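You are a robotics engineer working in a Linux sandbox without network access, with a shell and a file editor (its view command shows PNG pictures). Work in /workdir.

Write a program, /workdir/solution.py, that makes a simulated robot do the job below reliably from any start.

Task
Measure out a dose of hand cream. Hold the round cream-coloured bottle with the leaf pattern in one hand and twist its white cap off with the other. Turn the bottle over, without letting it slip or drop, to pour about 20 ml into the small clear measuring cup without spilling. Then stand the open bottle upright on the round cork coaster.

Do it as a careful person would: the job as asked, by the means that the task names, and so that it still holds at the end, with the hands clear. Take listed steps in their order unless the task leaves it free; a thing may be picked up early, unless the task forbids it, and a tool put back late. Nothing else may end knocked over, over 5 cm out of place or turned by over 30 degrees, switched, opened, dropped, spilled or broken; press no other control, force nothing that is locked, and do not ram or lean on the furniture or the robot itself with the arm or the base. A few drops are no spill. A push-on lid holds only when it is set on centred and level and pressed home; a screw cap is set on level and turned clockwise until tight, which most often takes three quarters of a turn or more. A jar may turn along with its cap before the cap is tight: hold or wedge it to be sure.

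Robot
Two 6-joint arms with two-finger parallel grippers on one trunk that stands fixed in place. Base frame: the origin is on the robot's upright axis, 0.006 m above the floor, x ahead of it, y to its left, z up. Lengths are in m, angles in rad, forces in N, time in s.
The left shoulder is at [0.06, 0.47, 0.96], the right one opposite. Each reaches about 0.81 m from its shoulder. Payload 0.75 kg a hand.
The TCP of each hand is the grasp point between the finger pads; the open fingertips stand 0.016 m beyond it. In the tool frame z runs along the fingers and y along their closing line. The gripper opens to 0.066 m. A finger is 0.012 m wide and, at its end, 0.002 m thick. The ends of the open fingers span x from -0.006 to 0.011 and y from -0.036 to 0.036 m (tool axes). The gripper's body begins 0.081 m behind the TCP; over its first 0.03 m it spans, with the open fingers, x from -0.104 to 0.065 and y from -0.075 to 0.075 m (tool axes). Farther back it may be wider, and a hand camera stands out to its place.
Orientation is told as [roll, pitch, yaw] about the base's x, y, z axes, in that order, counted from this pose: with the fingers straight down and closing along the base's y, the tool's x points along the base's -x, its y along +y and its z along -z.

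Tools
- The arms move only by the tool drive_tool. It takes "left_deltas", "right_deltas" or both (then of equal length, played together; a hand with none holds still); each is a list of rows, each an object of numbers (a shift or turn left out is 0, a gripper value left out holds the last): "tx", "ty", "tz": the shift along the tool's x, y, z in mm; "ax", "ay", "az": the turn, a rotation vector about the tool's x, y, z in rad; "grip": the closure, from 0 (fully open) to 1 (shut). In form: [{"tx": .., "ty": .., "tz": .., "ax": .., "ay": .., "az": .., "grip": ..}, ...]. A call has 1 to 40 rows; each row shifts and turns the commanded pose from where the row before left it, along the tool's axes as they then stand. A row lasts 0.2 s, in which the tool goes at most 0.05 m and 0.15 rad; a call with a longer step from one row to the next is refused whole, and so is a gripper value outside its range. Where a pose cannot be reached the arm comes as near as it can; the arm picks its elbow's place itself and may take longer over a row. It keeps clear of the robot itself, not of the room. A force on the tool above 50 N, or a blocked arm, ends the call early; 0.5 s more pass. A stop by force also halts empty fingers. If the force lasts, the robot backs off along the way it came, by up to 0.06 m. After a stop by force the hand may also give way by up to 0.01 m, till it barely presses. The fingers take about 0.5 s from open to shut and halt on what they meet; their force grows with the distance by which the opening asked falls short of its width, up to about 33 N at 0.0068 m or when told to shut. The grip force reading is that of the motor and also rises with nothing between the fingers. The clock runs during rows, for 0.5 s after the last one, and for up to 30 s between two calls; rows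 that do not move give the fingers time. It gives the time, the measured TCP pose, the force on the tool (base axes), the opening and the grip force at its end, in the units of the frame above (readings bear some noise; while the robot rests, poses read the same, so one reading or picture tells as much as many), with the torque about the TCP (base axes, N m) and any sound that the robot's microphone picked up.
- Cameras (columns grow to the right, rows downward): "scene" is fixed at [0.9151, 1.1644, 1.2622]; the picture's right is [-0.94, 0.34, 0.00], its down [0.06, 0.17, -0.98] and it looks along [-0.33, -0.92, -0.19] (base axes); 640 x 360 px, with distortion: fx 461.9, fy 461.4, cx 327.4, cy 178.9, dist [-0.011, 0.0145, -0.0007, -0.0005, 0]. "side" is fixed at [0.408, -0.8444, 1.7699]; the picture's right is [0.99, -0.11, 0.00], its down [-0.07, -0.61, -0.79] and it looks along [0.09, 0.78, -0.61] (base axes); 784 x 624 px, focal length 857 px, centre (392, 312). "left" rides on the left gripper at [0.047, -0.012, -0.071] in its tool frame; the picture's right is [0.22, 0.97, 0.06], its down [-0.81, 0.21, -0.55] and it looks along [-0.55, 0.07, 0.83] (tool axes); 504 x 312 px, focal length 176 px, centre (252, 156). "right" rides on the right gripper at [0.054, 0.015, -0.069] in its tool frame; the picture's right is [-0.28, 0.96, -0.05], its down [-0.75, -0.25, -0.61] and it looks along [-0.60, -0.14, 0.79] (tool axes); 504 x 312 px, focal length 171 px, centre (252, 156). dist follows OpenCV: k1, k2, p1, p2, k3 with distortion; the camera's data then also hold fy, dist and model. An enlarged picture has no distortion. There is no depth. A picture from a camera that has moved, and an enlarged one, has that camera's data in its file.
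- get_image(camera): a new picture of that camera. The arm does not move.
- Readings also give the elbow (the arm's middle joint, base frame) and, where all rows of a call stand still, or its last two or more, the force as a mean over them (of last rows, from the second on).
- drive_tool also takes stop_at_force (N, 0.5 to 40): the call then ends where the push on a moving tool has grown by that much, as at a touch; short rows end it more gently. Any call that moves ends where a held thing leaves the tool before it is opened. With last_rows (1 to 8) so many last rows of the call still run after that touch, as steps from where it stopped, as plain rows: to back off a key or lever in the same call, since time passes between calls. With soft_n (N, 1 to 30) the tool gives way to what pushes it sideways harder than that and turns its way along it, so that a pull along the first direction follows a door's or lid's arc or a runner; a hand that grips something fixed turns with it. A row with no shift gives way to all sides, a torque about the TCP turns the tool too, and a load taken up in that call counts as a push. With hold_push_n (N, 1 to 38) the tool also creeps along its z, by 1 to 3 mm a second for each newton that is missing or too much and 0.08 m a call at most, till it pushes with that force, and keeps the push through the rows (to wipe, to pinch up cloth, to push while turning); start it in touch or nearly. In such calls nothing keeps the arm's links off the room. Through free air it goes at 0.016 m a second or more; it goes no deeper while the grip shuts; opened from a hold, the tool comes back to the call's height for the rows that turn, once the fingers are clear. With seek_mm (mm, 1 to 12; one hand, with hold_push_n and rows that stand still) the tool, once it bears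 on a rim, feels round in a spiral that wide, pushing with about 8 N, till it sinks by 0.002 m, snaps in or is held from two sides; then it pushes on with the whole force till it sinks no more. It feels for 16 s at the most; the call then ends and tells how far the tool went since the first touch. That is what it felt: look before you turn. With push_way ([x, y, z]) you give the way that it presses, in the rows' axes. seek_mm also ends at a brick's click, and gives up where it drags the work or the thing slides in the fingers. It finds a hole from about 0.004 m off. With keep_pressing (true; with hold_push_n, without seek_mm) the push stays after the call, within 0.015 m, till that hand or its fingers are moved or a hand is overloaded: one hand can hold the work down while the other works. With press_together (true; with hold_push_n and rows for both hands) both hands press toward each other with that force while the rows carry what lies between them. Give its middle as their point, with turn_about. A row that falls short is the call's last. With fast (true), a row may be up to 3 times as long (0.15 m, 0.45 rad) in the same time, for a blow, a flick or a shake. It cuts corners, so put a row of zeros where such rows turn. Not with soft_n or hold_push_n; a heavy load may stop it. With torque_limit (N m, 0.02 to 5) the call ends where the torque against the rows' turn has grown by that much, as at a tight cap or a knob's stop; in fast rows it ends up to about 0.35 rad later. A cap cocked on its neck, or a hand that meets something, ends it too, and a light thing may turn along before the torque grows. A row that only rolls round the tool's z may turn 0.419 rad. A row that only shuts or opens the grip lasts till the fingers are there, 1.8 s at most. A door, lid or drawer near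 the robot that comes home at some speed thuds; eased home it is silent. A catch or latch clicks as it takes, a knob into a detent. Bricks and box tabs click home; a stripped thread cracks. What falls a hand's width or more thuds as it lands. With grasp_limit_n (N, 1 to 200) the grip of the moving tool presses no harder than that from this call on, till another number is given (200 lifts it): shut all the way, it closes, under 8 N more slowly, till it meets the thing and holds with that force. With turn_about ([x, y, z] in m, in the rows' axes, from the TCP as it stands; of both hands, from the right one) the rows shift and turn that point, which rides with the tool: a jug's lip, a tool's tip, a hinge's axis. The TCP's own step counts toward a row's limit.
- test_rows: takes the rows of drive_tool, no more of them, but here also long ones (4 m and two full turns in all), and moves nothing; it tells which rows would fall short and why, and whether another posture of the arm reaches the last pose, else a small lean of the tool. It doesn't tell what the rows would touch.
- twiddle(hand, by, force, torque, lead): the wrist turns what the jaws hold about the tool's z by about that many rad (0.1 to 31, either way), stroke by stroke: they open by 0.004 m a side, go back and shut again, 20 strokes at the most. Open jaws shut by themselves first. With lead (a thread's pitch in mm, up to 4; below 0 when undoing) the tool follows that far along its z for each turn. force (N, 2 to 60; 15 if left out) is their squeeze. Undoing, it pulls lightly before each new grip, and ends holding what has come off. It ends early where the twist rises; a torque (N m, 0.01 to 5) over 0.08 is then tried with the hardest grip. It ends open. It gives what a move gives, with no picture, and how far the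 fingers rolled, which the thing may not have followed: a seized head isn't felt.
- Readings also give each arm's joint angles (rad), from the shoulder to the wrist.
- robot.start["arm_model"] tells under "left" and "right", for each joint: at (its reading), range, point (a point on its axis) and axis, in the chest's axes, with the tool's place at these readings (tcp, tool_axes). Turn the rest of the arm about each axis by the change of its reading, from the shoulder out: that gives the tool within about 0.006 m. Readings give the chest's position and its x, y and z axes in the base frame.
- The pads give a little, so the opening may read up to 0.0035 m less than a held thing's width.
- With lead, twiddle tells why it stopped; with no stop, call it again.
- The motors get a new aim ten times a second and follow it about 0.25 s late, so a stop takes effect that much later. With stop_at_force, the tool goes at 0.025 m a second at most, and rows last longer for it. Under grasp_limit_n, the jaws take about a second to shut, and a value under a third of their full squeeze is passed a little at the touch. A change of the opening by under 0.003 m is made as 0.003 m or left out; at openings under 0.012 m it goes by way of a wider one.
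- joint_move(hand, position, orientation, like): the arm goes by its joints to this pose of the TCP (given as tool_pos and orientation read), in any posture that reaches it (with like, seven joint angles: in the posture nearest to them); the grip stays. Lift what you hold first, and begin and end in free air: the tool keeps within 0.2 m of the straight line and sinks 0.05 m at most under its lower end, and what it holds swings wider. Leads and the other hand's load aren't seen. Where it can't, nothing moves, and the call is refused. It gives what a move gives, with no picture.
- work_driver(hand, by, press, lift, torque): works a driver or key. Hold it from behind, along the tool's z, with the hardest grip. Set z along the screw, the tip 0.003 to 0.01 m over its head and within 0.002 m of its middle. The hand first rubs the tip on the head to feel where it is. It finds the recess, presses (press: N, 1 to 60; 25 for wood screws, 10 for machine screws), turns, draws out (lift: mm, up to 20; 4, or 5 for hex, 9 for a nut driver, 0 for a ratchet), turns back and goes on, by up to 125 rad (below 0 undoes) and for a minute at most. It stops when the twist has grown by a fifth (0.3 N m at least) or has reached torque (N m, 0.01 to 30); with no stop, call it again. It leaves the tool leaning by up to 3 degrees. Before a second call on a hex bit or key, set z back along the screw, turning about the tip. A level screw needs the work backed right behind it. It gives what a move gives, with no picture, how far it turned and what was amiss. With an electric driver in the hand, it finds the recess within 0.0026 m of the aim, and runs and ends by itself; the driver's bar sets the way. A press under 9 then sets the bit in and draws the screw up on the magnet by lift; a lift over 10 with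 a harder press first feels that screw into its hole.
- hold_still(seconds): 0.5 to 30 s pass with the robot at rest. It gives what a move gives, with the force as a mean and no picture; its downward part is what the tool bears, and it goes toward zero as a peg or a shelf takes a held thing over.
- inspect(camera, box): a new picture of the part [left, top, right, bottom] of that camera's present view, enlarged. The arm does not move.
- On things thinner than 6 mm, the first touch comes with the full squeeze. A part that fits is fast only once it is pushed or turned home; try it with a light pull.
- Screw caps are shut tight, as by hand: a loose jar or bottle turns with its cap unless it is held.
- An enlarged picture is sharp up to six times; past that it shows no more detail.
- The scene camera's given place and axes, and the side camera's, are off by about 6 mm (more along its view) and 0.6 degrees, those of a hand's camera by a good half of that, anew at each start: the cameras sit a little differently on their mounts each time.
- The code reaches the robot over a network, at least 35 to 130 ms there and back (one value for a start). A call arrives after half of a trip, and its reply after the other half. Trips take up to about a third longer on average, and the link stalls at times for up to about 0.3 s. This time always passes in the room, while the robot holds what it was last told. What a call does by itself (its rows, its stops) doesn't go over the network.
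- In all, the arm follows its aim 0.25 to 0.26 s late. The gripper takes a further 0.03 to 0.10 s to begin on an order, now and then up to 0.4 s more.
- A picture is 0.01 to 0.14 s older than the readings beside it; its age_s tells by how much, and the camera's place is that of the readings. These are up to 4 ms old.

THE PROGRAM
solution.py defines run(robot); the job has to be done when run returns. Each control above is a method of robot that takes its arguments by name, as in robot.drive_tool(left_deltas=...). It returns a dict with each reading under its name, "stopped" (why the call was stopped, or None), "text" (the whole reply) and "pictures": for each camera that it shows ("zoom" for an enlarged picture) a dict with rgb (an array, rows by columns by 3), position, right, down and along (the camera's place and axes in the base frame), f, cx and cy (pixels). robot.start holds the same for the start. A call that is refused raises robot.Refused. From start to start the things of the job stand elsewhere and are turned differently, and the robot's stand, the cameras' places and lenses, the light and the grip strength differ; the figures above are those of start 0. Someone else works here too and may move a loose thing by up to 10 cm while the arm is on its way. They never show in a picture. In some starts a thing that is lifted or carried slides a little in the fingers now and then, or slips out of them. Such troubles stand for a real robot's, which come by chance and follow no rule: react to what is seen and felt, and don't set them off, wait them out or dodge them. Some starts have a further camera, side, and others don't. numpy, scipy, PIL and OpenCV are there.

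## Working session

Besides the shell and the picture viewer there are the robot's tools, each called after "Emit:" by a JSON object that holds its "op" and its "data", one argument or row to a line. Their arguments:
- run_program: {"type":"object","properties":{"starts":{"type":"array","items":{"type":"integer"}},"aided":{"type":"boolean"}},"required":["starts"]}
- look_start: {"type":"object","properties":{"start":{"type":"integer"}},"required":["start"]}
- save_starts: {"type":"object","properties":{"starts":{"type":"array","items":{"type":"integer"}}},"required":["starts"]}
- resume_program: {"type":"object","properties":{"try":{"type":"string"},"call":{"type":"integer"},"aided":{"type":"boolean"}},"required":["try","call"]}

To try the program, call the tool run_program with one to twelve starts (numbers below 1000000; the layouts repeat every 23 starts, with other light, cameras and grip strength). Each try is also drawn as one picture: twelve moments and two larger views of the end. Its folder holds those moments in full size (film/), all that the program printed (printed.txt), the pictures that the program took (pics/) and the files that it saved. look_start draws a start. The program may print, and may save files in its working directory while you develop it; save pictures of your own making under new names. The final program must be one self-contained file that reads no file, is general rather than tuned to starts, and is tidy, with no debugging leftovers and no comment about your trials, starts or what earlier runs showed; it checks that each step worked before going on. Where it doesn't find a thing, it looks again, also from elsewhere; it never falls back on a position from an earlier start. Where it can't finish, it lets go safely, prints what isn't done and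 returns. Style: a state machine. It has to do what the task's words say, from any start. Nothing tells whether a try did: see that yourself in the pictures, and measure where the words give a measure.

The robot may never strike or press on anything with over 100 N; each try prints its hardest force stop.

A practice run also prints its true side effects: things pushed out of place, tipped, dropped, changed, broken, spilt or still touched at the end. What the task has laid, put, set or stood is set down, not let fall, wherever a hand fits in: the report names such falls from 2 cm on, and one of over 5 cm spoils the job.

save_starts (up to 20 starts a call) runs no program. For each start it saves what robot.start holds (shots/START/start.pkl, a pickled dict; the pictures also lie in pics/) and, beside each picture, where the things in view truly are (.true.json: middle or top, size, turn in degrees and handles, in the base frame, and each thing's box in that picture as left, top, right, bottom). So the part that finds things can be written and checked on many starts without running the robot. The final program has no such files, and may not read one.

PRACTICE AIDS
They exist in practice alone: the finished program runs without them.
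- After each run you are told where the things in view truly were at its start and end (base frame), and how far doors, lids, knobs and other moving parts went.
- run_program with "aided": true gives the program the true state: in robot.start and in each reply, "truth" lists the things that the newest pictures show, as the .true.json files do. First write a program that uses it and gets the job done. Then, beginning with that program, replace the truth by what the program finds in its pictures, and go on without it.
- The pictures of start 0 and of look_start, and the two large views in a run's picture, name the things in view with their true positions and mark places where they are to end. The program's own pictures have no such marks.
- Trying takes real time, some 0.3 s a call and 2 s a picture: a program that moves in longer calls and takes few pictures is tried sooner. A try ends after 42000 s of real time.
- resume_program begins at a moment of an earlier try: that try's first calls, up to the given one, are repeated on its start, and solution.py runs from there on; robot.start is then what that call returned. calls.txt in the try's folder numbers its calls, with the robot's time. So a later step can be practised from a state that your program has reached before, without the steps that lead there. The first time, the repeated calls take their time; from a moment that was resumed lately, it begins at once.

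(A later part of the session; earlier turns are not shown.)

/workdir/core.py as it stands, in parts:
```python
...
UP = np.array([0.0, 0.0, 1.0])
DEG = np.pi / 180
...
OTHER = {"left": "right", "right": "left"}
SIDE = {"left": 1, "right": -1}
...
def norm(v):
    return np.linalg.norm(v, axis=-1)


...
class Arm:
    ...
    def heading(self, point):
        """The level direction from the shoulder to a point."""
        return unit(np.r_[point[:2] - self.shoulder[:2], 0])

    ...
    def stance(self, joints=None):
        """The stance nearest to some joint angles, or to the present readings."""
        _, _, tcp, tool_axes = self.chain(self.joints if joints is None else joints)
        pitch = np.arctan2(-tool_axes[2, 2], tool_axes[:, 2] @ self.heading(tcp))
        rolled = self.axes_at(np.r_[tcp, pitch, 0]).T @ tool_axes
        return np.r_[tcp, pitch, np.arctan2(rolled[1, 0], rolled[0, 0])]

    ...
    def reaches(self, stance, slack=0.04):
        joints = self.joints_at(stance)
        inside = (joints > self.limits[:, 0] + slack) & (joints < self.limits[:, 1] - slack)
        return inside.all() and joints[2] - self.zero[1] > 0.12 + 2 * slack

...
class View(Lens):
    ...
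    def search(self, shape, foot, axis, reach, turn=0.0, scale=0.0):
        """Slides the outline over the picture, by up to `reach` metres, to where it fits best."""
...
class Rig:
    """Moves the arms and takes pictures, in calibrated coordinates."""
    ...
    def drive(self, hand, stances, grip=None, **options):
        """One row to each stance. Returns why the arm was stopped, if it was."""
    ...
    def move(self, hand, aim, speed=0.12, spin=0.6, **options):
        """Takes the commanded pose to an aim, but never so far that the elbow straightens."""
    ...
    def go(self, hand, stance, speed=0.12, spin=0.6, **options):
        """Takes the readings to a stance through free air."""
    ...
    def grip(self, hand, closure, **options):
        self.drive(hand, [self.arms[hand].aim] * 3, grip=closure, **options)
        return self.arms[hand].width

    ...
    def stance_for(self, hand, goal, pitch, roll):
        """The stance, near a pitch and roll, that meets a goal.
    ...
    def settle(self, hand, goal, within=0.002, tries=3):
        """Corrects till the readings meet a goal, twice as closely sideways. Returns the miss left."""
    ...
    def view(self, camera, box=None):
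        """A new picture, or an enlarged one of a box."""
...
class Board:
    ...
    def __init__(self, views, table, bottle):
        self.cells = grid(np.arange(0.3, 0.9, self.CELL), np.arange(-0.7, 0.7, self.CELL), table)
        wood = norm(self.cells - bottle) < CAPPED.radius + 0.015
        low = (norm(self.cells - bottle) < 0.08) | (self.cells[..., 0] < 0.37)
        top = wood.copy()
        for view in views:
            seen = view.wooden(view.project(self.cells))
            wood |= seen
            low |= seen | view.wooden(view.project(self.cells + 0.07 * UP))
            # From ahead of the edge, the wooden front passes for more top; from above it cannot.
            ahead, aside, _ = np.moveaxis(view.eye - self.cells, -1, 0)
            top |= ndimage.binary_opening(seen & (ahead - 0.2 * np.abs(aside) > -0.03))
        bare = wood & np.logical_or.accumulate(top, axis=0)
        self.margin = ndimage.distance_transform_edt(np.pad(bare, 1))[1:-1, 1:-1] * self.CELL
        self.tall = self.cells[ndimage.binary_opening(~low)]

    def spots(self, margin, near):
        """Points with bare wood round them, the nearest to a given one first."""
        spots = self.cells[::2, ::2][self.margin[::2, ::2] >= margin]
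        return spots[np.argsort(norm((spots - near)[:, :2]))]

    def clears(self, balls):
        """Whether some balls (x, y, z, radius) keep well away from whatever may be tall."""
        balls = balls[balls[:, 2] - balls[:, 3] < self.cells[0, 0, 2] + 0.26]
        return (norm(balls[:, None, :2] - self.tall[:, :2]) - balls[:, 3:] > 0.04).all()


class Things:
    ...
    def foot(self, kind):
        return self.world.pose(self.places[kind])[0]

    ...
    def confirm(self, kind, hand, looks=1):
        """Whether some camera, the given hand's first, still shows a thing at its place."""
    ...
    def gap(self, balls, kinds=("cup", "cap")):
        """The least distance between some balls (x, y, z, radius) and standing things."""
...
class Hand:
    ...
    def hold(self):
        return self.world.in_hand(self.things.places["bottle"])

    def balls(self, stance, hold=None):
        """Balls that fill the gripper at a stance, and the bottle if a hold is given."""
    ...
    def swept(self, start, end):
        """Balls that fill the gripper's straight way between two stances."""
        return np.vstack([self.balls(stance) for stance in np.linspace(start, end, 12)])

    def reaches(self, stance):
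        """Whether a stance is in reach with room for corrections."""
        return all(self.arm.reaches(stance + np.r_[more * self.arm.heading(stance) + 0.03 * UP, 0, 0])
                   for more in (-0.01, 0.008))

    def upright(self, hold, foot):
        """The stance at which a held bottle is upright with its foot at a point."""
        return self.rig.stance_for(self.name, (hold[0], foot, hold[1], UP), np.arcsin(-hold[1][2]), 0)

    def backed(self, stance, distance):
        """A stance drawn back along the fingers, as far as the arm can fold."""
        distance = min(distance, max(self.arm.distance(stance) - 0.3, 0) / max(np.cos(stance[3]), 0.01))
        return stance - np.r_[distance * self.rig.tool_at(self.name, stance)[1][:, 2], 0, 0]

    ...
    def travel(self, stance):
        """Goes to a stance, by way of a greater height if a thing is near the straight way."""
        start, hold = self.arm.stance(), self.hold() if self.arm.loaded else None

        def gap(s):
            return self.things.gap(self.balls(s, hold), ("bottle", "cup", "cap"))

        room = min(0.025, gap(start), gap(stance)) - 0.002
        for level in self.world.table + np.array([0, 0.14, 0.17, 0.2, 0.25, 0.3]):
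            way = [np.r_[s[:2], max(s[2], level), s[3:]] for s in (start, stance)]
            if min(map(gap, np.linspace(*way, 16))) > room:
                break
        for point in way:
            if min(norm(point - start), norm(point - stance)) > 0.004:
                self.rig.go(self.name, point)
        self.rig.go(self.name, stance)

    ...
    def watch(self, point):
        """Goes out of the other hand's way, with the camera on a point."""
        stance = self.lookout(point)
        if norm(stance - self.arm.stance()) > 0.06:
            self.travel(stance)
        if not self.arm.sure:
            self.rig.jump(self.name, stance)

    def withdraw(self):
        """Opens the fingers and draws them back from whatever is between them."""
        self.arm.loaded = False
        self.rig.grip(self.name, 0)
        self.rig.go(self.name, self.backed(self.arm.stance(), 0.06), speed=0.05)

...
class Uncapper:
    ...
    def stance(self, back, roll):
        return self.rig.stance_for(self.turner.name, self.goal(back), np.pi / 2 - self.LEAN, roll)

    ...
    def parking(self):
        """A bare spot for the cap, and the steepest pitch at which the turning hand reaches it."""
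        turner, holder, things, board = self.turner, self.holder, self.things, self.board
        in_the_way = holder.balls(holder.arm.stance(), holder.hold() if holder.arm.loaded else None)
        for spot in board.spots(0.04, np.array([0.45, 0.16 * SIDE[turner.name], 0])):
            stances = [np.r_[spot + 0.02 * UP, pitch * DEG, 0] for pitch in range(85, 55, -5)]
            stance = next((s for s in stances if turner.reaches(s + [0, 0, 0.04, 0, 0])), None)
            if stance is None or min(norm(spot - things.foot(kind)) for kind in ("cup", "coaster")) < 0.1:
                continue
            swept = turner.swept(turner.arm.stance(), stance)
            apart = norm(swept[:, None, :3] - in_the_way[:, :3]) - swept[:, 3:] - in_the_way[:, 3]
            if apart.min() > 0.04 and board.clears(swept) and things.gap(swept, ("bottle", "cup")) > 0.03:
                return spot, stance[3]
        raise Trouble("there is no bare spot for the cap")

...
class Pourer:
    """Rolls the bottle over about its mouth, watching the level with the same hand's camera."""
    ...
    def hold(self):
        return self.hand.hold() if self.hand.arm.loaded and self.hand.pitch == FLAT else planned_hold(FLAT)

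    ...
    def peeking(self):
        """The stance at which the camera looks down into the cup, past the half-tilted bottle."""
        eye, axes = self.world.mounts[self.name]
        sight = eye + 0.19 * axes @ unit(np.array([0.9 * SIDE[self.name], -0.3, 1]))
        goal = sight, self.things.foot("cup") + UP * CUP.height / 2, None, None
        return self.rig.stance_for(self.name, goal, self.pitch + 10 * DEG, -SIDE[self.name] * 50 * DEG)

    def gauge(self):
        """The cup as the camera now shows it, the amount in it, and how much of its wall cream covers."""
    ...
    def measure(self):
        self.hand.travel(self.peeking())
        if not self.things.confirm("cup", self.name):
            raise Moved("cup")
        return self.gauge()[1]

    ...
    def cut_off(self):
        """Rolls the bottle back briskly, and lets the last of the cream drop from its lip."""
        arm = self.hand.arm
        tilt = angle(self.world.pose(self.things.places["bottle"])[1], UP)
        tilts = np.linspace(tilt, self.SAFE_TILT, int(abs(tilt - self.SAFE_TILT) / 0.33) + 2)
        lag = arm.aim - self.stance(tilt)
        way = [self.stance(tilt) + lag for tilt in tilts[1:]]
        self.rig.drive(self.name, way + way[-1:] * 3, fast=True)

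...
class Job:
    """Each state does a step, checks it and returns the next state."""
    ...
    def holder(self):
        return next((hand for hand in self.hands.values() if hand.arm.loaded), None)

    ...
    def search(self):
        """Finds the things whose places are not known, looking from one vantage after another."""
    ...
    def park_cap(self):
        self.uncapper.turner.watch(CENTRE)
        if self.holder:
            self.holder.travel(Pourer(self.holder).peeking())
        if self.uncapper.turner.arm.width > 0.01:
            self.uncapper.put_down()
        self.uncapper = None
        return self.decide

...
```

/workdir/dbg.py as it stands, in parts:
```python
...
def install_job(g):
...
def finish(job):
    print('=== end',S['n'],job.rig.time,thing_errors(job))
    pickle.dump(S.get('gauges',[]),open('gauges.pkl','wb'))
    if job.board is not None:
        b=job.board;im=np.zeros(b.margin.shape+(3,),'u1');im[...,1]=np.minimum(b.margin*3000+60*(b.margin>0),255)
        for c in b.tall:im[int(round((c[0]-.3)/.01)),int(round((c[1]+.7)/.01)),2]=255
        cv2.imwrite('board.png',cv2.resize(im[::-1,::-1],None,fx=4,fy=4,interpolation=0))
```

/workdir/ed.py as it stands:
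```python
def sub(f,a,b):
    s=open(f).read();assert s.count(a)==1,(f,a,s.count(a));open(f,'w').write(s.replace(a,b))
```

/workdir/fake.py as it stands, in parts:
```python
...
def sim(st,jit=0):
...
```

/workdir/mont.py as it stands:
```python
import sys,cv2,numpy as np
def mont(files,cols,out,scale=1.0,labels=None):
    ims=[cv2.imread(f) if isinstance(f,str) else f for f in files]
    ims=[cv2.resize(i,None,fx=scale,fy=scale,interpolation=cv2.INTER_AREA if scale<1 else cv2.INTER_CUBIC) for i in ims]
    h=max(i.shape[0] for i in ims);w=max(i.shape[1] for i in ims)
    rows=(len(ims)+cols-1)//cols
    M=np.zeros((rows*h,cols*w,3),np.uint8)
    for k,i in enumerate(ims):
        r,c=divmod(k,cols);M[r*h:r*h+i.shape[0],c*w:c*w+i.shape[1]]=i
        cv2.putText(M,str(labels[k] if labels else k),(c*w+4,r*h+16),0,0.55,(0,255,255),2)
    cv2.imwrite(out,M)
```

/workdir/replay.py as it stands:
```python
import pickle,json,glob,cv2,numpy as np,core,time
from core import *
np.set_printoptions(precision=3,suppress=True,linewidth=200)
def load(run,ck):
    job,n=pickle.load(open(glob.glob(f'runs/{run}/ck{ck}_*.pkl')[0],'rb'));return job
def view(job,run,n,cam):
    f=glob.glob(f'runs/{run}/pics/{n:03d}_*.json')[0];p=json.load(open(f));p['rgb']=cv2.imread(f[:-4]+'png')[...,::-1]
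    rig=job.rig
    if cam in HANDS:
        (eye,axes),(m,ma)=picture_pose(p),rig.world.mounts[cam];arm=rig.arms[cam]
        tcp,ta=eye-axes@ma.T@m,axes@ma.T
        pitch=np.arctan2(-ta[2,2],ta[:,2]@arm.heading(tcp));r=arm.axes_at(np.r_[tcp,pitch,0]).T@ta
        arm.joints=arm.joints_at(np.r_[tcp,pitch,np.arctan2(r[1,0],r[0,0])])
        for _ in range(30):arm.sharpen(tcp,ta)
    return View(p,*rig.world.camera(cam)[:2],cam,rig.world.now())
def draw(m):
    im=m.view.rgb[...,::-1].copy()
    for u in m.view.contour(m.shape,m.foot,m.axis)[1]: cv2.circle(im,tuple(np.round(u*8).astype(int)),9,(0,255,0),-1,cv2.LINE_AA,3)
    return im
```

View /workdir/v/a.png

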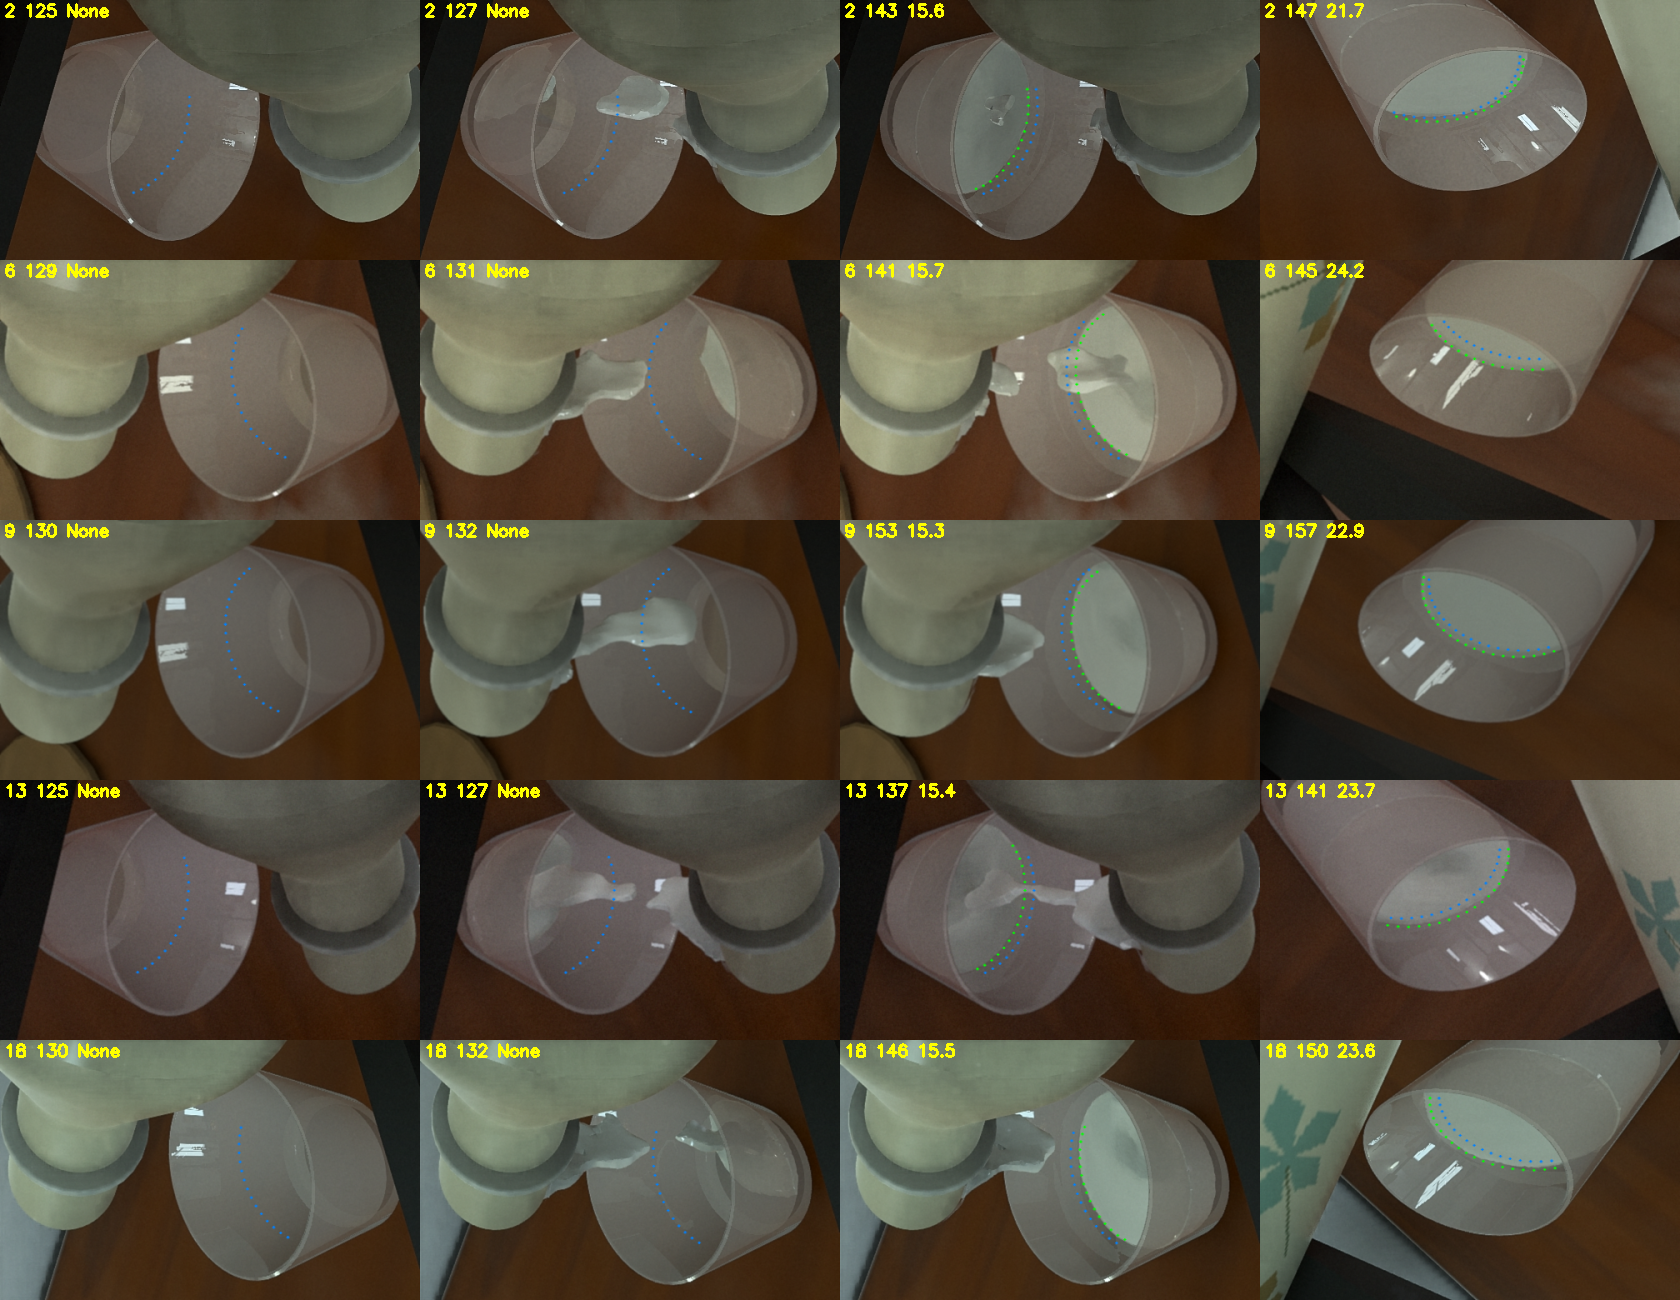

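```bash
cd /workdir; sed -n 5,12p runs/018_start2/wall.txt; cat > t20.py <<'E'
from replay import *
job=load('018_start11',120);U=job.uncapper;turner,holder,things,board=U.turner,U.holder,U.things,U.board
way=holder.balls(holder.arm.stance(),holder.hold());n=0
for spot in board.spots(0.04,np.array([.45,-.16,0])):
    st=[np.r_[spot+.02*UP,p*DEG,0] for p in range(85,55,-5)];s=next((s for s in st if turner.reaches(s+[0,0,.04,0,0])),None)
    if s is None or norm(spot-things.foot('cup'))<.1:continue
    sw=turner.swept(turner.arm.stance(),s);n+=1
    if n%12==1:print(spot,round(s[3]/DEG),(norm(sw[:,None,:3]-way[:,:3])-sw[:,3:]-way[:,3]).min().round(3),board.clears(sw),round(things.gap(sw,('cup',)),3))
from mont import mont
mont([cv2.imread(f'runs/018_start{s}/board.png') for s in (11,18,6,9)],2,'v/a.png')
E
python3 t20.py
```

```text
5 inspect 3.4 0.7
6 inspect 3.4 0.8
7 drive_tool 4.5 1.7
8 drive_tool 5.4 1.6
9 get_image 5.4 1.1
10 get_image 5.4 1.0
11 get_image 5.4 0.7
12 get_image 5.4 0.7
[ 0.42 -0.2   0.89] 85 -0.044 True 0.052
[ 0.48 -0.24  0.89] 85 -0.016 True 0.047
[ 0.6  -0.16  0.89] 70 -0.034 True 0.012
[ 0.62 -0.16  0.89] 65 -0.028 True 0.021
[ 0.64 -0.16  0.89] 60 -0.024 True 0.034
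[0.42 0.06 0.89] 65 -0.067 True 0.099
```

View /workdir/v/a.png

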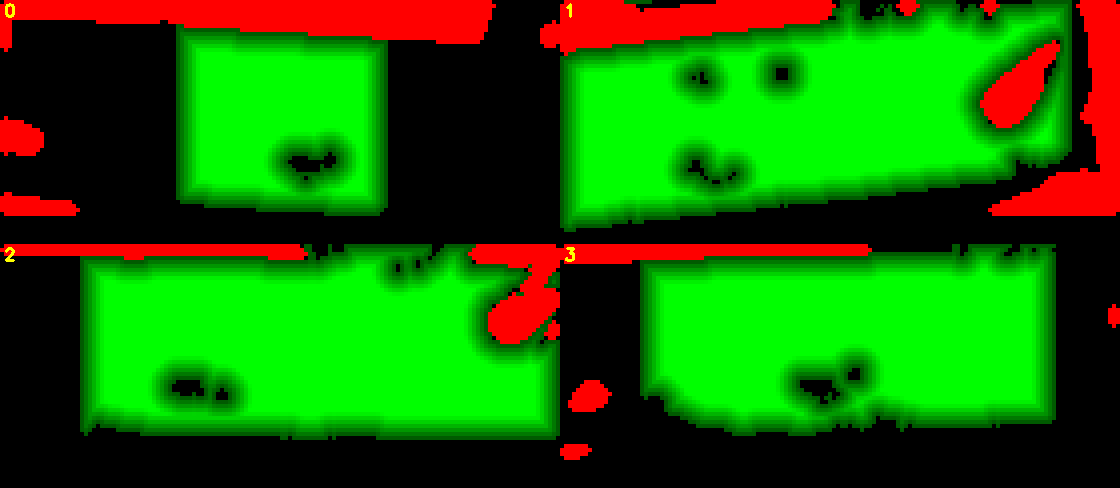

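```bash
cd /workdir; python3 - <<'E'
from ed import sub
sub('src/g_scene.py','''        bare = wood & np.logical_or.accumulate(top, axis=0)
''','''        x, y = self.cells[..., 0], self.cells[0, :, 1]
        edge = np.min(np.where(top, x, 1).min(0) + 0.2 * np.abs(y[:, None] - y), axis=1)
        bare = wood & (x >= edge)
''')
sub('src/h_hands.py','''    def withdraw(self):
''','''    def stand_by(self):
        """Holds the bottle upright, out of the other hand's way."""
        foot = self.arm.shoulder + 0.4 * self.arm.heading(self.arm.stance())
        self.travel(self.upright(self.hold(), np.r_[foot[:2], self.world.table + 0.1]))

    def withdraw(self):
''')
sub('src/k_job.py','self.holder.travel(Pourer(self.holder).peeking())','self.holder.stand_by()')
E
cat src/[a-k]_*.py > core.py; python3 fake.py 0 | grep "TROU\|UNRE\|{'"
cat > dev_exp.py <<'E'
import sys; sys.path.insert(0,'/workdir')
import core,dbg,os
from core import *
dbg.install_job(vars(core))
START=int(os.getcwd().split('start')[-1])
BACK={11:100,16:95,19:104,5:90,12:100,7:108}.get(START,100)
def let_flow(self):
    rig,name=self.rig,self.name
    tilt=106*DEG
    rig.go(name,self.stance(tilt),spin=0.7)
    while self.gauge()[2]<0.045 and tilt<120*DEG:
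        tilt+=2*DEG;rig.go(name,self.stance(tilt),spin=0.4)
    arm=self.hand.arm
    rig.drive(name,[arm.aim+self.stance(BACK*DEG)-self.stance(tilt)],fast=True)
    for k in range(16):
        a=self.gauge()[1]
        if (a or 0)>16:break
        time.sleep(.12)
Pourer.let_flow=let_flow
def pour(self):
    pourer=Pourer(self.holder)
    self.hands[OTHER[pourer.name]].watch(self.things.foot("cup"))
    pourer.measure();pourer.pour();print('HOLDS',pourer.measure());self.poured=True;self.pourer=pourer.name
    return self.decide
Job.pour=pour
def empty(job):
    rig,T=job.rig,job.things;h=job.hands[job.pourer];n=h.name
    def goal(b):return np.array([0,0,b+.002]),T.foot('cup')+.04*UP,None,None
    for pitch in (38,34,30):
        pitch*=DEG
        if h.arm.reaches(rig.stance_for(n,goal(0),pitch,0),.01):break
    h.travel(rig.stance_for(n,goal(.08),pitch,0));T.confirm('cup',n)
    for b in (.03,0):rig.go(n,rig.stance_for(n,goal(b),pitch,0),speed=.06);rig.settle(n,goal(b),.004,2)
    rig.grip(n,1,grasp_limit_n=10);rig.grip(n,1)
    s=h.backed(h.arm.aim,.1)+[0,0,.04,0,0];rig.move(n,s)
    s=s+[0,0,.04,-pitch-15*DEG,-SIDE[n]*170*DEG];rig.move(n,s,.3,1.6,fast=True)
    for k in range(2):
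        rig.drive(n,[s+[0,0,.03,0,0],s]*2,fast=True);rig.view(n)
def run(robot):
    job=Job(robot)
    try:
        job.run()
        if job.stood:empty(job)
    finally: dbg.finish(job);print(' '*3000)
E
cp dev_exp.py solution.py
```

```text
0 R8 cap[0.44 0.16] pour over[0.6 0. ] L8 stand t174 n77 {'cup': (0.001, 'pour')}
2 R8 cap[0.42 0.06] pour stand t152 n62 {'cup': (0.016, 'pour')}
5 R8 cap[0.44 0.16] pour stand t147 n61 {'cup': (0.016, 'pour')}
7 R8 cap[0.44 0.16] pour stand t143 n61 {'cup': (0.017, 'pour')}
9 L8 cap[ 0.44 -0.16] pour stand t145 n63 {'cup': (0.019, 'pour'), 'cap': (0.015, 'pour')}
11 R28 over[0.6 0. ] L8 cap[ 0.42 -0.2 ] pour stand t174 n79 {'cup': (0.015, 'pour'), 'cap': (0.0, 'pour')}
12 L8 cap[ 0.44 -0.16] pour stand t143 n62 {'cup': (0.018, 'pour')}
18 L8 cap[ 0.44 -0.16] pour stand t149 n65 {'cup': (0.017, 'pour')}
19 R8 cap[0.44 0.16] pour stand t145 n63 {'cup': (0.01, 'stand')}
21 R8 cap[0.44 0.16] pour over[0.58 0.  ] L8 stand t173 n77 {'cup': (0.004, 'pour')}
22 R8 cap[0.44 0.16] pour stand t142 n61 {'cup': (0.015, 'pour')}
```

```bash
cd /workdir; python3 - <<'E'
from ed import sub
sub('src/h_hands.py','room = min(0.025, gap','room = min(0.045, gap')
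sub('src/h_hands.py','self.world.table + 0.1]','self.world.table + 0.12]')
sub('src/i_cap.py','min(norm(spot - things.foot(kind)) for kind in ("cup", "coaster")) < 0.1:','norm(spot - things.foot("cup")) < 0.21 or norm(spot - things.foot("coaster")) < 0.11:')
E
cat src/[a-k]_*.py > core.py; python3 fake.py 0 | grep -v holds |cut -c1-120; python3 fake.py 1 | grep "TROU\|UNRE\|{'"
```

```text
0 R8 cap[0.44 0.16] pour over[0.6 0. ] L8 stand t174 n77 {'cup': (0.001, 'pour')}
1 R8 cap[0.44 0.16] pour over[ 0.46 -0.04] L8 stand t171 n77 {}
2 R8 cap[0.42 0.06] pour stand t152 n62 {'cup': (0.016, 'pour')}
3 R8 cap[0.44 0.16] pour over[ 0.54 -0.04] L8 stand t173 n77 {}
4 R8 cap[0.44 0.16] pour over[0.6 0. ] L8 stand t172 n77 {}
5 R8 cap[0.44 0.16] pour stand t147 n61 {'cup': (0.016, 'pour')}
6 L8 cap[ 0.44 -0.16] pour stand t150 n65 {}
7 R8 cap[0.44 0.16] pour stand t143 n61 {'cup': (0.017, 'pour')}
8 R8 cap[0.44 0.16] pour over[0.6 0. ] L8 stand t174 n78 {}
9 L8 cap[ 0.42 -0.2 ] pour stand t145 n63 {'cup': (0.019, 'pour')}
10 R8 cap[0.42 0.16] pour stand t147 n62 {}
11 R28 over[0.6 0. ] L8 cap[ 0.44 -0.34] pour stand t175 n79 {'cup': (0.015, 'pour')}
12 L8 cap[ 0.44 -0.16] pour stand t145 n64 {'cup': (0.018, 'pour')}
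13 R8 cap[0.44 0.16] pour over[0.6 0. ] L8 stand t173 n77 {}
14 R8 cap[0.44 0.16] pour over[ 0.6  -0.02] L8 stand t171 n77 {}
15 R8 cap[0.44 0.16] pour stand t147 n62 {}
16 R8 cap[0.42 0.1 ] pour stand t150 n62 {}
17 R8 cap[0.44 0.16] pour over[ 0.54 -0.04] L8 stand t172 n77 {}
18 L8 cap[ 0.44 -0.16] pour stand t149 n65 {'cup': (0.017, 'pour')}
19 R8 cap[0.44 0.16] pour stand t145 n63 {'cup': (0.01, 'stand')}
20 R28 over[ 0.48 -0.1 ] R8 cap[0.44 0.18] pour stand t174 n79 {}
21 R8 cap[0.44 0.16] pour over[0.58 0.  ] L8 stand t173 n77 {'cup': (0.004, 'pour')}
22 R8 cap[0.44 0.16] pour stand t142 n61 {'cup': (0.015, 'pour')}
0 R8 cap[0.44 0.16] pour over[0.6 0. ] L8 stand t173 n77 {'cup': (0.007, 'pour')}
2 R8 cap[0.42 0.06] pour stand t154 n63 {'cup': (0.017, 'pour')}
3 R8 cap[0.44 0.16] pour over[ 0.54 -0.04] L8 stand t175 n78 {'cup': (0.018, 'pour')}
5 R8 cap[0.44 0.16] pour stand t147 n61 {'cup': (0.016, 'pour')}
7 R8 cap[0.44 0.16] pour stand t143 n61 {'cup': (0.018, 'pour')}
9 R8 cap[0.44 0.16] pour over[ 0.5  -0.08] L8 stand t176 n80 {'cup': (0.019, 'pour')}
11 L8 cap[ 0.54 -0.36] pour stand t147 n63 {'cup': (0.018, 'pour')}
12 R8 cap[0.44 0.16] pour over[0.54 0.04] L8 stand t173 n78 {'cup': (0.018, 'pour')}
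13 R8 cap[0.44 0.16] pour over[0.6 0. ] L8 stand t174 n77 {'cup': (0.014, 'pick_up')}
18 L8 cap[ 0.44 -0.16] pour stand t152 n66 {'cup': (0.017, 'pour')}
19 R8 cap[0.44 0.16] pour over[0.6 0. ] R18 stand t175 n79 {'cup': (0.016, 'stand')}
21 R8 cap[0.44 0.16] pour over[ 0.56 -0.04] L8 stand t174 n77 {'cup': (0.018, 'pour')}
```

```bash
cd /workdir; cat > t21.py <<'E'
import fake,core,sys
from core import *
go=Rig.drive
def d(self,h,st,*a,**k):
    f=self.robot;f.min.pop('cup',None);s0=self.arms[h].stance();r=go(self,h,st,*a,**k)
    if f.state=='pour' and self.arms[h].loaded:
        H=f.job.hands[h];s=self.arms[h].stance();print(sys._getframe(3).f_code.co_name,s[:3],np.degrees(s[3:]).round(0),f.min.get('cup'),'end gap %.3f'%f.job.things.gap(H.balls(s,H.hold())))
    return r
Rig.drive=d
fake.sim(0);fake.sim(11)
E
python3 t21.py
```

```text
travel [ 0.679 -0.088  1.03 ] [30. 50.] (0.057, 'pour') end gap 0.057
travel [ 0.666 -0.07   0.98 ] [20. 59.] (0.026, 'pour') end gap 0.027
let_flow [ 0.674 -0.052  0.988] [20. 97.] (0.029, 'pour') end gap 0.034
let_flow [ 0.675 -0.051  0.993] [ 20. 101.] (0.036, 'pour') end gap 0.036
let_flow [ 0.677 -0.051  0.997] [ 20. 104.] (0.037, 'pour') end gap 0.037
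let_flow [ 0.679 -0.051  1.001] [ 20. 107.] (0.038, 'pour') end gap 0.038
let_flow [ 0.681 -0.052  1.005] [ 20. 110.] (0.038, 'pour') end gap 0.038
pour [ 0.668 -0.069  0.96 ] [21. 60.] (0.001, 'pour') end gap 0.017
travel [ 0.678 -0.089  1.043] [29. 50.] (0.016, 'pour') end gap 0.068
The cup holds 20.0 ml.
0 R8 cap[0.44 0.16] pour over[0.6 0. ] L8 stand t174 n77 {}
travel [ 0.444 -0.143  1.033] [ 25. -50.] (0.056, 'pour') end gap 0.056
travel [ 0.442 -0.16   0.994] [ 15. -59.] (0.026, 'pour') end gap 0.026
let_flow [ 0.439 -0.175  1.002] [ 15. -96.] (0.027, 'pour') end gap 0.035
let_flow [ 0.44  -0.176  1.007] [  15. -100.] (0.037, 'pour') end gap 0.037
let_flow [ 0.441 -0.177  1.011] [  15. -103.] (0.037, 'pour') end gap 0.037
let_flow [ 0.443 -0.177  1.015] [  15. -106.] (0.038, 'pour') end gap 0.038
let_flow [ 0.445 -0.178  1.019] [  15. -109.] (0.039, 'pour') end gap 0.039
pour [ 0.444 -0.162  0.973] [ 16. -60.] (0.015, 'pour') end gap 0.017
travel [ 0.444 -0.143  1.035] [ 25. -50.] (0.02, 'pour') end gap 0.058
The cup holds 20.0 ml.
11 R28 over[0.6 0. ] L8 cap[ 0.44 -0.34] pour stand t175 n79 {}
```

```bash
cd /workdir; python3 - <<'E'
from ed import sub
sub('src/j_pour.py','lag = arm.aim - self.stance(tilt)\n','lag = arm.aim - self.stance(tilt) + [0, 0, 0.022, 0, 0]\n')
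sub('src/h_hands.py','room = min(0.045, gap','room = min(0.035, gap')
E
cat src/[a-k]_*.py > core.py; python3 fake.py 0 | grep "TROU\|UNRE\|{'"
```

```text
0 R8 cap[0.44 0.16] pour over[0.6 0. ] L8 stand t174 n77 {'cup': (0.017, 'pour')}
11 R28 over[0.6 0. ] L8 cap[ 0.44 -0.34] pour stand t175 n79 {'cup': (0.017, 'hand_over')}
19 R8 cap[0.44 0.16] pour stand t145 n63 {'cup': (0.01, 'stand')}
21 R8 cap[0.44 0.16] pour over[0.58 0.  ] L8 stand t173 n77 {'cup': (0.018, 'pour')}
```

Emit:
{"op": "run_program", "data": {
  "starts": [11,16,19,5,12,7],
  "aided": true
}}

```text
start 11: the program ran to its end; ended at 226 s after 202 calls; force stops 0; side effects: dose cup tipped; dose cup was pushed out of place; dose cup is still touched; picture: runs/019_start11/film.png
truly, at the start (base frame, m): hand cream bottle middle [0.636, -0.08, 0.972], turned -66.0 degrees; measuring cup middle [0.501, -0.127, 0.916], turned 151.0 degrees; cork coaster middle [0.701, 0.085, 0.891], turned -8.0 degrees; lid middle [0.636, -0.08, 1.052], turned -66.0 degrees
truly, at the end (base frame, m): hand cream bottle middle [0.7, 0.081, 0.977], turned -41.0 degrees; measuring cup middle [0.453, -0.085, 1.082], turned 105.0 degrees; cork coaster middle [0.703, 0.083, 0.891], turned -8.0 degrees; lid middle [0.444, -0.338, 0.896], turned 65.0 degrees; second sideboard drawer middle [0.533, 0.032, 0.751], slid to 0.0 (shut 0.0, open 0.288)
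truly, parts that move: second sideboard drawer slides from 0 (shut) to 288 (open) mm: 0 at the start, 0 to 0 on the way, 0 at the end; third sideboard drawer slides from 0 (shut) to 288 (open) mm: 0 at the start, 0 to 0 on the way, 0 at the end; radio volume knob turns from 0 (shut) to 270 (open) degrees: 0 at the start, 0 to 0 on the way, 0 at the end; radio tuning knob turns from 0 (shut) to 270 (open) degrees: 0 at the start, 0 to 0 on the way, 0 at the end; first sideboard drawer slides from 0 (shut) to 288 (open) mm: 0 at the start, 0 to 0 on the way, 0 at the end

start 16: the program ran to its end; ended at 218 s after 213 calls; force stops 0; side effects: dose cup tipped; spilled 4 ml or g; dose cup was pushed out of place; dose cup is still touched; something was spilt; picture: runs/019_start16/film.png
truly, at the start (base frame, m): hand cream bottle middle [0.623, -0.408, 0.963], turned 111.0 degrees; measuring cup middle [0.711, -0.358, 0.906], turned -1.0 degrees; cork coaster middle [0.581, -0.192, 0.881], turned 109.0 degrees; rechargeable lantern middle [0.449, 0.304, 0.994], turned -37.0 degrees; lantern switch middle [0.42, 0.264, 0.914], turned to -7.0 degrees (shut -7.0, open 7.0); lid middle [0.623, -0.408, 1.042], turned 111.0 degrees
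truly, at the end (base frame, m): hand cream bottle middle [0.586, -0.19, 0.967], turned 133.0 degrees; measuring cup middle [0.649, -0.366, 1.076], turned 14.0 degrees; cork coaster middle [0.582, -0.191, 0.881], turned 109.0 degrees; rechargeable lantern middle [0.449, 0.304, 0.994], turned -37.0 degrees; second sideboard drawer middle [0.56, -0.206, 0.741], slid to 0.0 (shut 0.0, open 0.288); third sideboard drawer middle [0.593, -0.63, 0.741], slid to 0.0 (shut 0.0, open 0.288); lid middle [0.423, 0.106, 0.887], turned -33.0 degrees
truly, parts that move: lantern switch turns from -7 (shut) to 7 (open) degrees: -7 at the start, -7 to -7 on the way, -7 at the end; second sideboard drawer slides from 0 (shut) to 288 (open) mm: 0 at the start, 0 to 0 on the way, 0 at the end; third sideboard drawer slides from 0 (shut) to 288 (open) mm: 0 at the start, 0 to 0 on the way, 0 at the end; first sideboard drawer slides from 0 (shut) to 288 (open) mm: 0 at the start, 0 to 0 on the way, 0 at the end

start 19: the program ran to its end; ended at 195 s after 166 calls; force stops 0; side effects: dose cup tipped; spilled 11 ml or g; dose cup was pushed out of place; dose cup is still touched; something was spilt; picture: runs/019_start19/film.png
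truly, at the start (base frame, m): hand cream bottle middle [0.414, -0.101, 0.956], turned -154.0 degrees; measuring cup middle [0.548, -0.217, 0.9], turned 120.0 degrees; cork coaster middle [0.68, -0.053, 0.874], turned -170.0 degrees; lid middle [0.414, -0.101, 1.035], turned -154.0 degrees
truly, at the end (base frame, m): hand cream bottle middle [0.682, -0.053, 0.961], turned -166.0 degrees; measuring cup middle [0.5, -0.25, 1.075], turned -68.0 degrees; cork coaster middle [0.682, -0.052, 0.874], turned -170.0 degrees; third sideboard drawer middle [0.51, -0.455, 0.734], slid to 0.0 (shut 0.0, open 0.288); second sideboard drawer middle [0.544, -0.031, 0.734], slid to 0.0 (shut 0.0, open 0.288); lid middle [0.441, 0.16, 0.88], turned 30.0 degrees; radio middle [0.661, -0.646, 0.968], turned -134.0 degrees
truly, parts that move: second sideboard drawer slides from 0 (shut) to 288 (open) mm: 0 at the start, 0 to 0 on the way, 0 at the end; third sideboard drawer slides from 0 (shut) to 288 (open) mm: 0 at the start, 0 to 0 on the way, 0 at the end; first sideboard drawer slides from 0 (shut) to 288 (open) mm: 0 at the start, 0 to 0 on the way, 0 at the end; lantern switch turns from -7 (shut) to 7 (open) degrees: -7 at the start, -7 to -7 on the way, -7 at the end

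start 5: the program ran to its end; ended at 183 s after 170 calls; force stops 0; side effects: dose cup tipped; dose cup was pushed out of place; dose cup is still touched; picture: runs/019_start5/film.png
truly, at the start (base frame, m): hand cream bottle middle [0.625, -0.26, 0.963], turned 53.0 degrees; measuring cup middle [0.757, -0.367, 0.907], turned -131.0 degrees; cork coaster middle [0.602, -0.125, 0.881], turned 111.0 degrees; rechargeable lantern middle [0.522, 0.377, 0.994], turned -100.0 degrees; lantern switch middle [0.474, 0.386, 0.914], turned to -7.0 degrees (shut -7.0, open 7.0); lid middle [0.625, -0.26, 1.042], turned 53.0 degrees
truly, at the end (base frame, m): hand cream bottle middle [0.605, -0.125, 0.968], turned 65.0 degrees; measuring cup middle [0.691, -0.374, 1.075], turned 141.0 degrees; cork coaster middle [0.603, -0.124, 0.881], turned 111.0 degrees; radio middle [0.824, -0.696, 0.975], turned -72.0 degrees; third sideboard drawer middle [0.586, -0.596, 0.741], slid to 0.0 (shut 0.0, open 0.288); second sideboard drawer middle [0.549, -0.173, 0.741], slid to 0.0 (shut 0.0, open 0.288); radio volume knob middle [0.791, -0.761, 0.935], turned to 0.0 degrees (shut 0.0, open 270.0); lid middle [0.439, 0.16, 0.887], turned -97.0 degrees; rechargeable lantern middle [0.522, 0.377, 0.994], turned -100.0 degrees
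truly, parts that move: lantern switch turns from -7 (shut) to 7 (open) degrees: -7 at the start, -7 to -7 on the way, -7 at the end; second sideboard drawer slides from 0 (shut) to 288 (open) mm: 0 at the start, 0 to 0 on the way, 0 at the end; third sideboard drawer slides from 0 (shut) to 288 (open) mm: 0 at the start, 0 to 0 on the way, 0 at the end; radio volume knob turns from 0 (shut) to 270 (open) degrees: 0 at the start, 0 to 0 on the way, 0 at the end; radio tuning knob turns from 0 (shut) to 270 (open) degrees: 0 at the start, 0 to 0 on the way, 0 at the end

start 12: the program ran to its end; ended at 180 s after 170 calls; force stops 0; side effects: none; picture: runs/019_start12/film.png
truly, at the start (base frame, m): hand cream bottle middle [0.504, 0.0, 0.966], turned -103.0 degrees; measuring cup middle [0.627, -0.029, 0.91], turned 42.0 degrees; cork coaster middle [0.582, 0.266, 0.884], turned 153.0 degrees; lid middle [0.504, 0.0, 1.045], turned -103.0 degrees
truly, at the end (base frame, m): hand cream bottle middle [0.586, 0.263, 0.971], turned -77.0 degrees; measuring cup middle [0.601, -0.119, 0.91], turned 40.0 degrees; cork coaster middle [0.585, 0.265, 0.884], turned 153.0 degrees; lid middle [0.441, -0.156, 0.89], turned 44.0 degrees; second sideboard drawer middle [0.515, 0.153, 0.744], slid to 0.0 (shut 0.0, open 0.288); third sideboard drawer middle [0.553, -0.27, 0.744], slid to 0.0 (shut 0.0, open 0.288)
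truly, parts that move: second sideboard drawer slides from 0 (shut) to 288 (open) mm: 0 at the start, 0 to 0 on the way, 0 at the end; third sideboard drawer slides from 0 (shut) to 288 (open) mm: 0 at the start, 0 to 0 on the way, 0 at the end; lantern switch turns from -7 (shut) to 7 (open) degrees: -7 at the start, -7 to -7 on the way, -7 at the end; first sideboard drawer slides from 0 (shut) to 288 (open) mm: 0 at the start, 0 to 0 on the way, 0 at the end

start 7: the program crashed; ended at 171 s after 161 calls; force stops 0; side effects: dose cup tipped; dose cup was pushed out of place; dose cup is still touched; picture: runs/019_start7/film.png
truly, at the start (base frame, m): hand cream bottle middle [0.434, -0.044, 0.96], turned 22.0 degrees; measuring cup middle [0.741, -0.199, 0.903], turned 148.0 degrees; cork coaster middle [0.545, 0.021, 0.878], turned 15.0 degrees; lid middle [0.434, -0.044, 1.039], turned 22.0 degrees
truly, at the end (base frame, m): hand cream bottle middle [0.547, 0.023, 0.964], turned 19.0 degrees; measuring cup middle [0.675, -0.223, 0.999], turned 127.0 degrees; cork coaster middle [0.547, 0.022, 0.878], turned 15.0 degrees; radio middle [0.792, -0.47, 0.972], turned -98.0 degrees; radio volume knob middle [0.734, -0.515, 0.931], turned to 0.0 degrees (shut 0.0, open 270.0); third sideboard drawer middle [0.582, -0.338, 0.738], slid to 0.0 (shut 0.0, open 0.288); radio tuning knob middle [0.728, -0.561, 0.931], turned to 0.0 degrees (shut 0.0, open 270.0); lid middle [0.435, 0.162, 0.884], turned -154.0 degrees; second sideboard drawer middle [0.539, 0.085, 0.738], slid to 0.0 (shut 0.0, open 0.288)
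truly, parts that move: second sideboard drawer slides from 0 (shut) to 288 (open) mm: 0 at the start, 0 to 0 on the way, 0 at the end; third sideboard drawer slides from 0 (shut) to 288 (open) mm: 0 at the start, 0 to 0 on the way, 0 at the end; lantern switch turns from -7 (shut) to 7 (open) degrees: -7 at the start, -7 to -7 on the way, -7 at the end; first sideboard drawer slides from 0 (shut) to 288 (open) mm: 0 at the start, 0 to 0 on the way, 0 at the end; radio volume knob turns from 0 (shut) to 270 (open) degrees: 0 at the start, 0 to 0 on the way, 0 at the end; radio tuning knob turns from 0 (shut) to 270 (open) degrees: 0 at the start, 0 to 0 on the way, 0 at the end
                                                                                                                                                                                                                                                                                                                                                                                                                                                                                                                                                                                                                                                                                                                                                                                                                                                                                                                                                                                                                                                                                                                                                                                                                                                                                                                                                                                                                                 
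Traceback (most recent call last):
  File "solution.py", line 43, in run
    if job.stood:empty(job)
                 ~~~~~^^^^^
  File "solution.py", line 38, in empty
    rig.drive(n,[s+[0,0,.03,0,0],s]*2,fast=True);rig.view(n)
    ~~~~~~~~~^^^^^^^^^^^^^^^^^^^^^^^^^^^^^^^^^^^
  File "/workdir/core.py", line 683, in drive
    reply = self.call("drive_tool", **{hand + "_deltas": rows}, **options)
  File "/workdir/dbg.py", line 11, in call2
    t0=time.time();r=call(self,control,**k);S['n']+=1;S['last']=r
                     ~~~~^^^^^^^^^^^^^^^^^^
  File "/workdir/core.py", line 650, in call
    reply = getattr(self.robot, control)(**arguments)
Refused: row 1 steps farther than a row can; nothing moved
```

```bash
cd /workdir; cat > gl.py <<'E'
import sys,glob,re
for d in sorted(glob.glob('runs/'+sys.argv[1]+'*')):
    T={int(l.split()[0]):l.split()[1] for l in open(d+'/calls.txt') if l[0].isdigit()};print('\n##',d[5:]);last=None
    for l in open(d+'/printed.txt'):
        m=re.match(r'\s+\[(\d+)\] gauge t=\S+ tilt (\S+) .*seen (\S+) ml (\S+) covered (\S+)',l)
        if m:
            t=float(m[2])
            if last is None or abs(t-last)>.9:print(f' |{t:.0f}°',end='')
            last=t;print(f" {T.get(int(m[1]),'?')[-4:]}:{'UNSEEN' if m[3]=='0.00' else 'c'+m[5][1:] if m[4]=='None' else m[4]}",end='')
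        elif re.search(r'HOLDS|holds|^[a-z_]+:|STOP|TEXT|Not done',l):print('\n  ',l.strip()[:150],end='')
E
python3 gl.py 019
```

```text
## 019_start11
 |50° 61.9:c.02 |107° 68.8:c.02 |108° 69.8:c.02 |110° 70.7:c.02 |112° 72.0:c.02 |114° 72.9:c.11 |100° 73.9:c.01 74.2:c.01 74.4:c.01 74.7:c.01 75.0:c.01 75.2:c.01 75.5:c.01 75.8:c.01 76.1:c.01 76.3:c.01 76.6:c.01 76.9:c.01 77.1:c.01 77.4:c.01 77.7:c.01 78.0:c.01 |50° 81.7:c.02
   HOLDS None
## 019_start12
 |51° 21.5:c.09 |106° 28.1:c.16 |100° 29.0:c.19 29.2:c.19 29.4:c.18 29.6:c.18 29.8:c.18 30.1:c.18 30.3:c.17 30.5:c.19 30.7:c.18 30.9:c.18 31.1:c.18 31.3:c.18 31.6:c.18 31.8:c.18 32.0:c.18 32.2:c.16 |51° 35.7:c.08
   HOLDS None
## 019_start16
 |51° 33.9:c.00 |106° 40.0:c.00 |108° 41.0:c.00 |110° 41.9:c.00 |112° 42.8:c.00 |114° 43.8:c.00 |116° 44.7:c.00 |118° 45.6:c.06
   pour: Refused('row 1 steps farther than a row can; nothing moved')
   [130] TEXT right hand out of reach, approached as far as the arm can: row 2 (row 2: the arm can't take that pose from this posture; short by 0.01 m an
   pour: Trouble('out of reach') |49° 51.5:10.1
   [137] TEXT right hand out of reach, approached as far as the arm can: row 3 (row 3: the arm can't take that pose from this posture; short by 0.014 m a
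   pour: Trouble('out of reach') 54.8:10.5 |107° 61.3:9.8 |97° 62.4:UNSEEN 62.6:UNSEEN 62.8:UNSEEN 63.1:UNSEEN 63.3:UNSEEN 63.5:UNSEEN 63.8:UNSEEN 64.0:UNSEEN 64.3:UNSEEN 64.5:UNSEEN 64.8:UNSEEN 65.0:UNSEEN 65.2:UNSEEN 65.5:UNSEEN 65.7:UNSEEN 65.9:UNSEEN |49° 69.6:10.5
   HOLDS 10.49403153000921
## 019_start19
 |53° 36.0:c.00 |106° 41.3:c.00 |108° 42.5:c.00 |110° 43.6:c.00 |112° 44.6:c.00 |114° 46.0:c.15 |104° 47.2:14.7 47.5:15.7 47.8:16.5 |53° 51.6:19.1
   HOLDS 19.080183803184315
## 019_start5
 |53° 27.4:c.00 |106° 33.2:c.00 |108° 34.0:c.00 |110° 35.0:c.09 |91° 36.1:c.00 36.3:c.00 36.5:c.00 36.7:c.00 36.9:c.00 37.2:c.00 37.4:c.00 37.6:c.00 37.8:c.00 38.0:c.00 38.3:c.00 38.5:c.00 38.7:c.00 38.9:c.00 39.2:c.00 39.4:c.00 |53° 42.7:c.04
   HOLDS None
## 019_start7
 |52° 20.2:c.00 |106° 24.7:c.00 |108° 26.1:c.00 |110° 27.0:c.00 |112° 27.8:c.00 |114° 28.7:c.00 |116° 29.6:c.13 |108° 30.7:13.2 30.9:14.1 31.1:14.9 31.3:15.8 31.5:16.2 |51° 35.2:19.3
   HOLDS 19.313669004122353
   [160] TEXT right hand out of reach, approached as far as the arm can: row 4 (row 4: the arm can't take that pose from this posture; short by 0.001 m a
```

```bash
cd /workdir; python3 - <<'E'
import cv2,glob
from mont import mont
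ims=[];lab=[]
for s in (19,16,11,5):
    fs=sorted(glob.glob(f'runs/019_start{s}/pics/*.png'))[-2:]+sorted(glob.glob(f'runs/019_start{s}/film/*.png'))[-1:]
    for f in fs:ims.append(cv2.resize(cv2.imread(f),(560,346)));lab.append(f[14:])
mont(ims,3,'v/a.png',labels=lab)
E
tail -8 runs/019_start19/calls.txt; tail -8 runs/019_start19/wall.txt
```

```text
159 185.5 s drive_tool
160 186.8 s drive_tool
161 188.9 s drive_tool
162 191.7 s drive_tool
163 193.2 s drive_tool
164 193.4 s get_image
165 194.9 s drive_tool
166 195.0 s get_image
159 drive_tool 185.5 9.2
160 drive_tool 186.8 4.6
161 drive_tool 188.9 8.7
162 drive_tool 191.7 36.7
163 drive_tool 193.2 30.0
164 get_image 193.2 4.1
165 drive_tool 194.9 27.0
166 get_image 194.9 2.6
```

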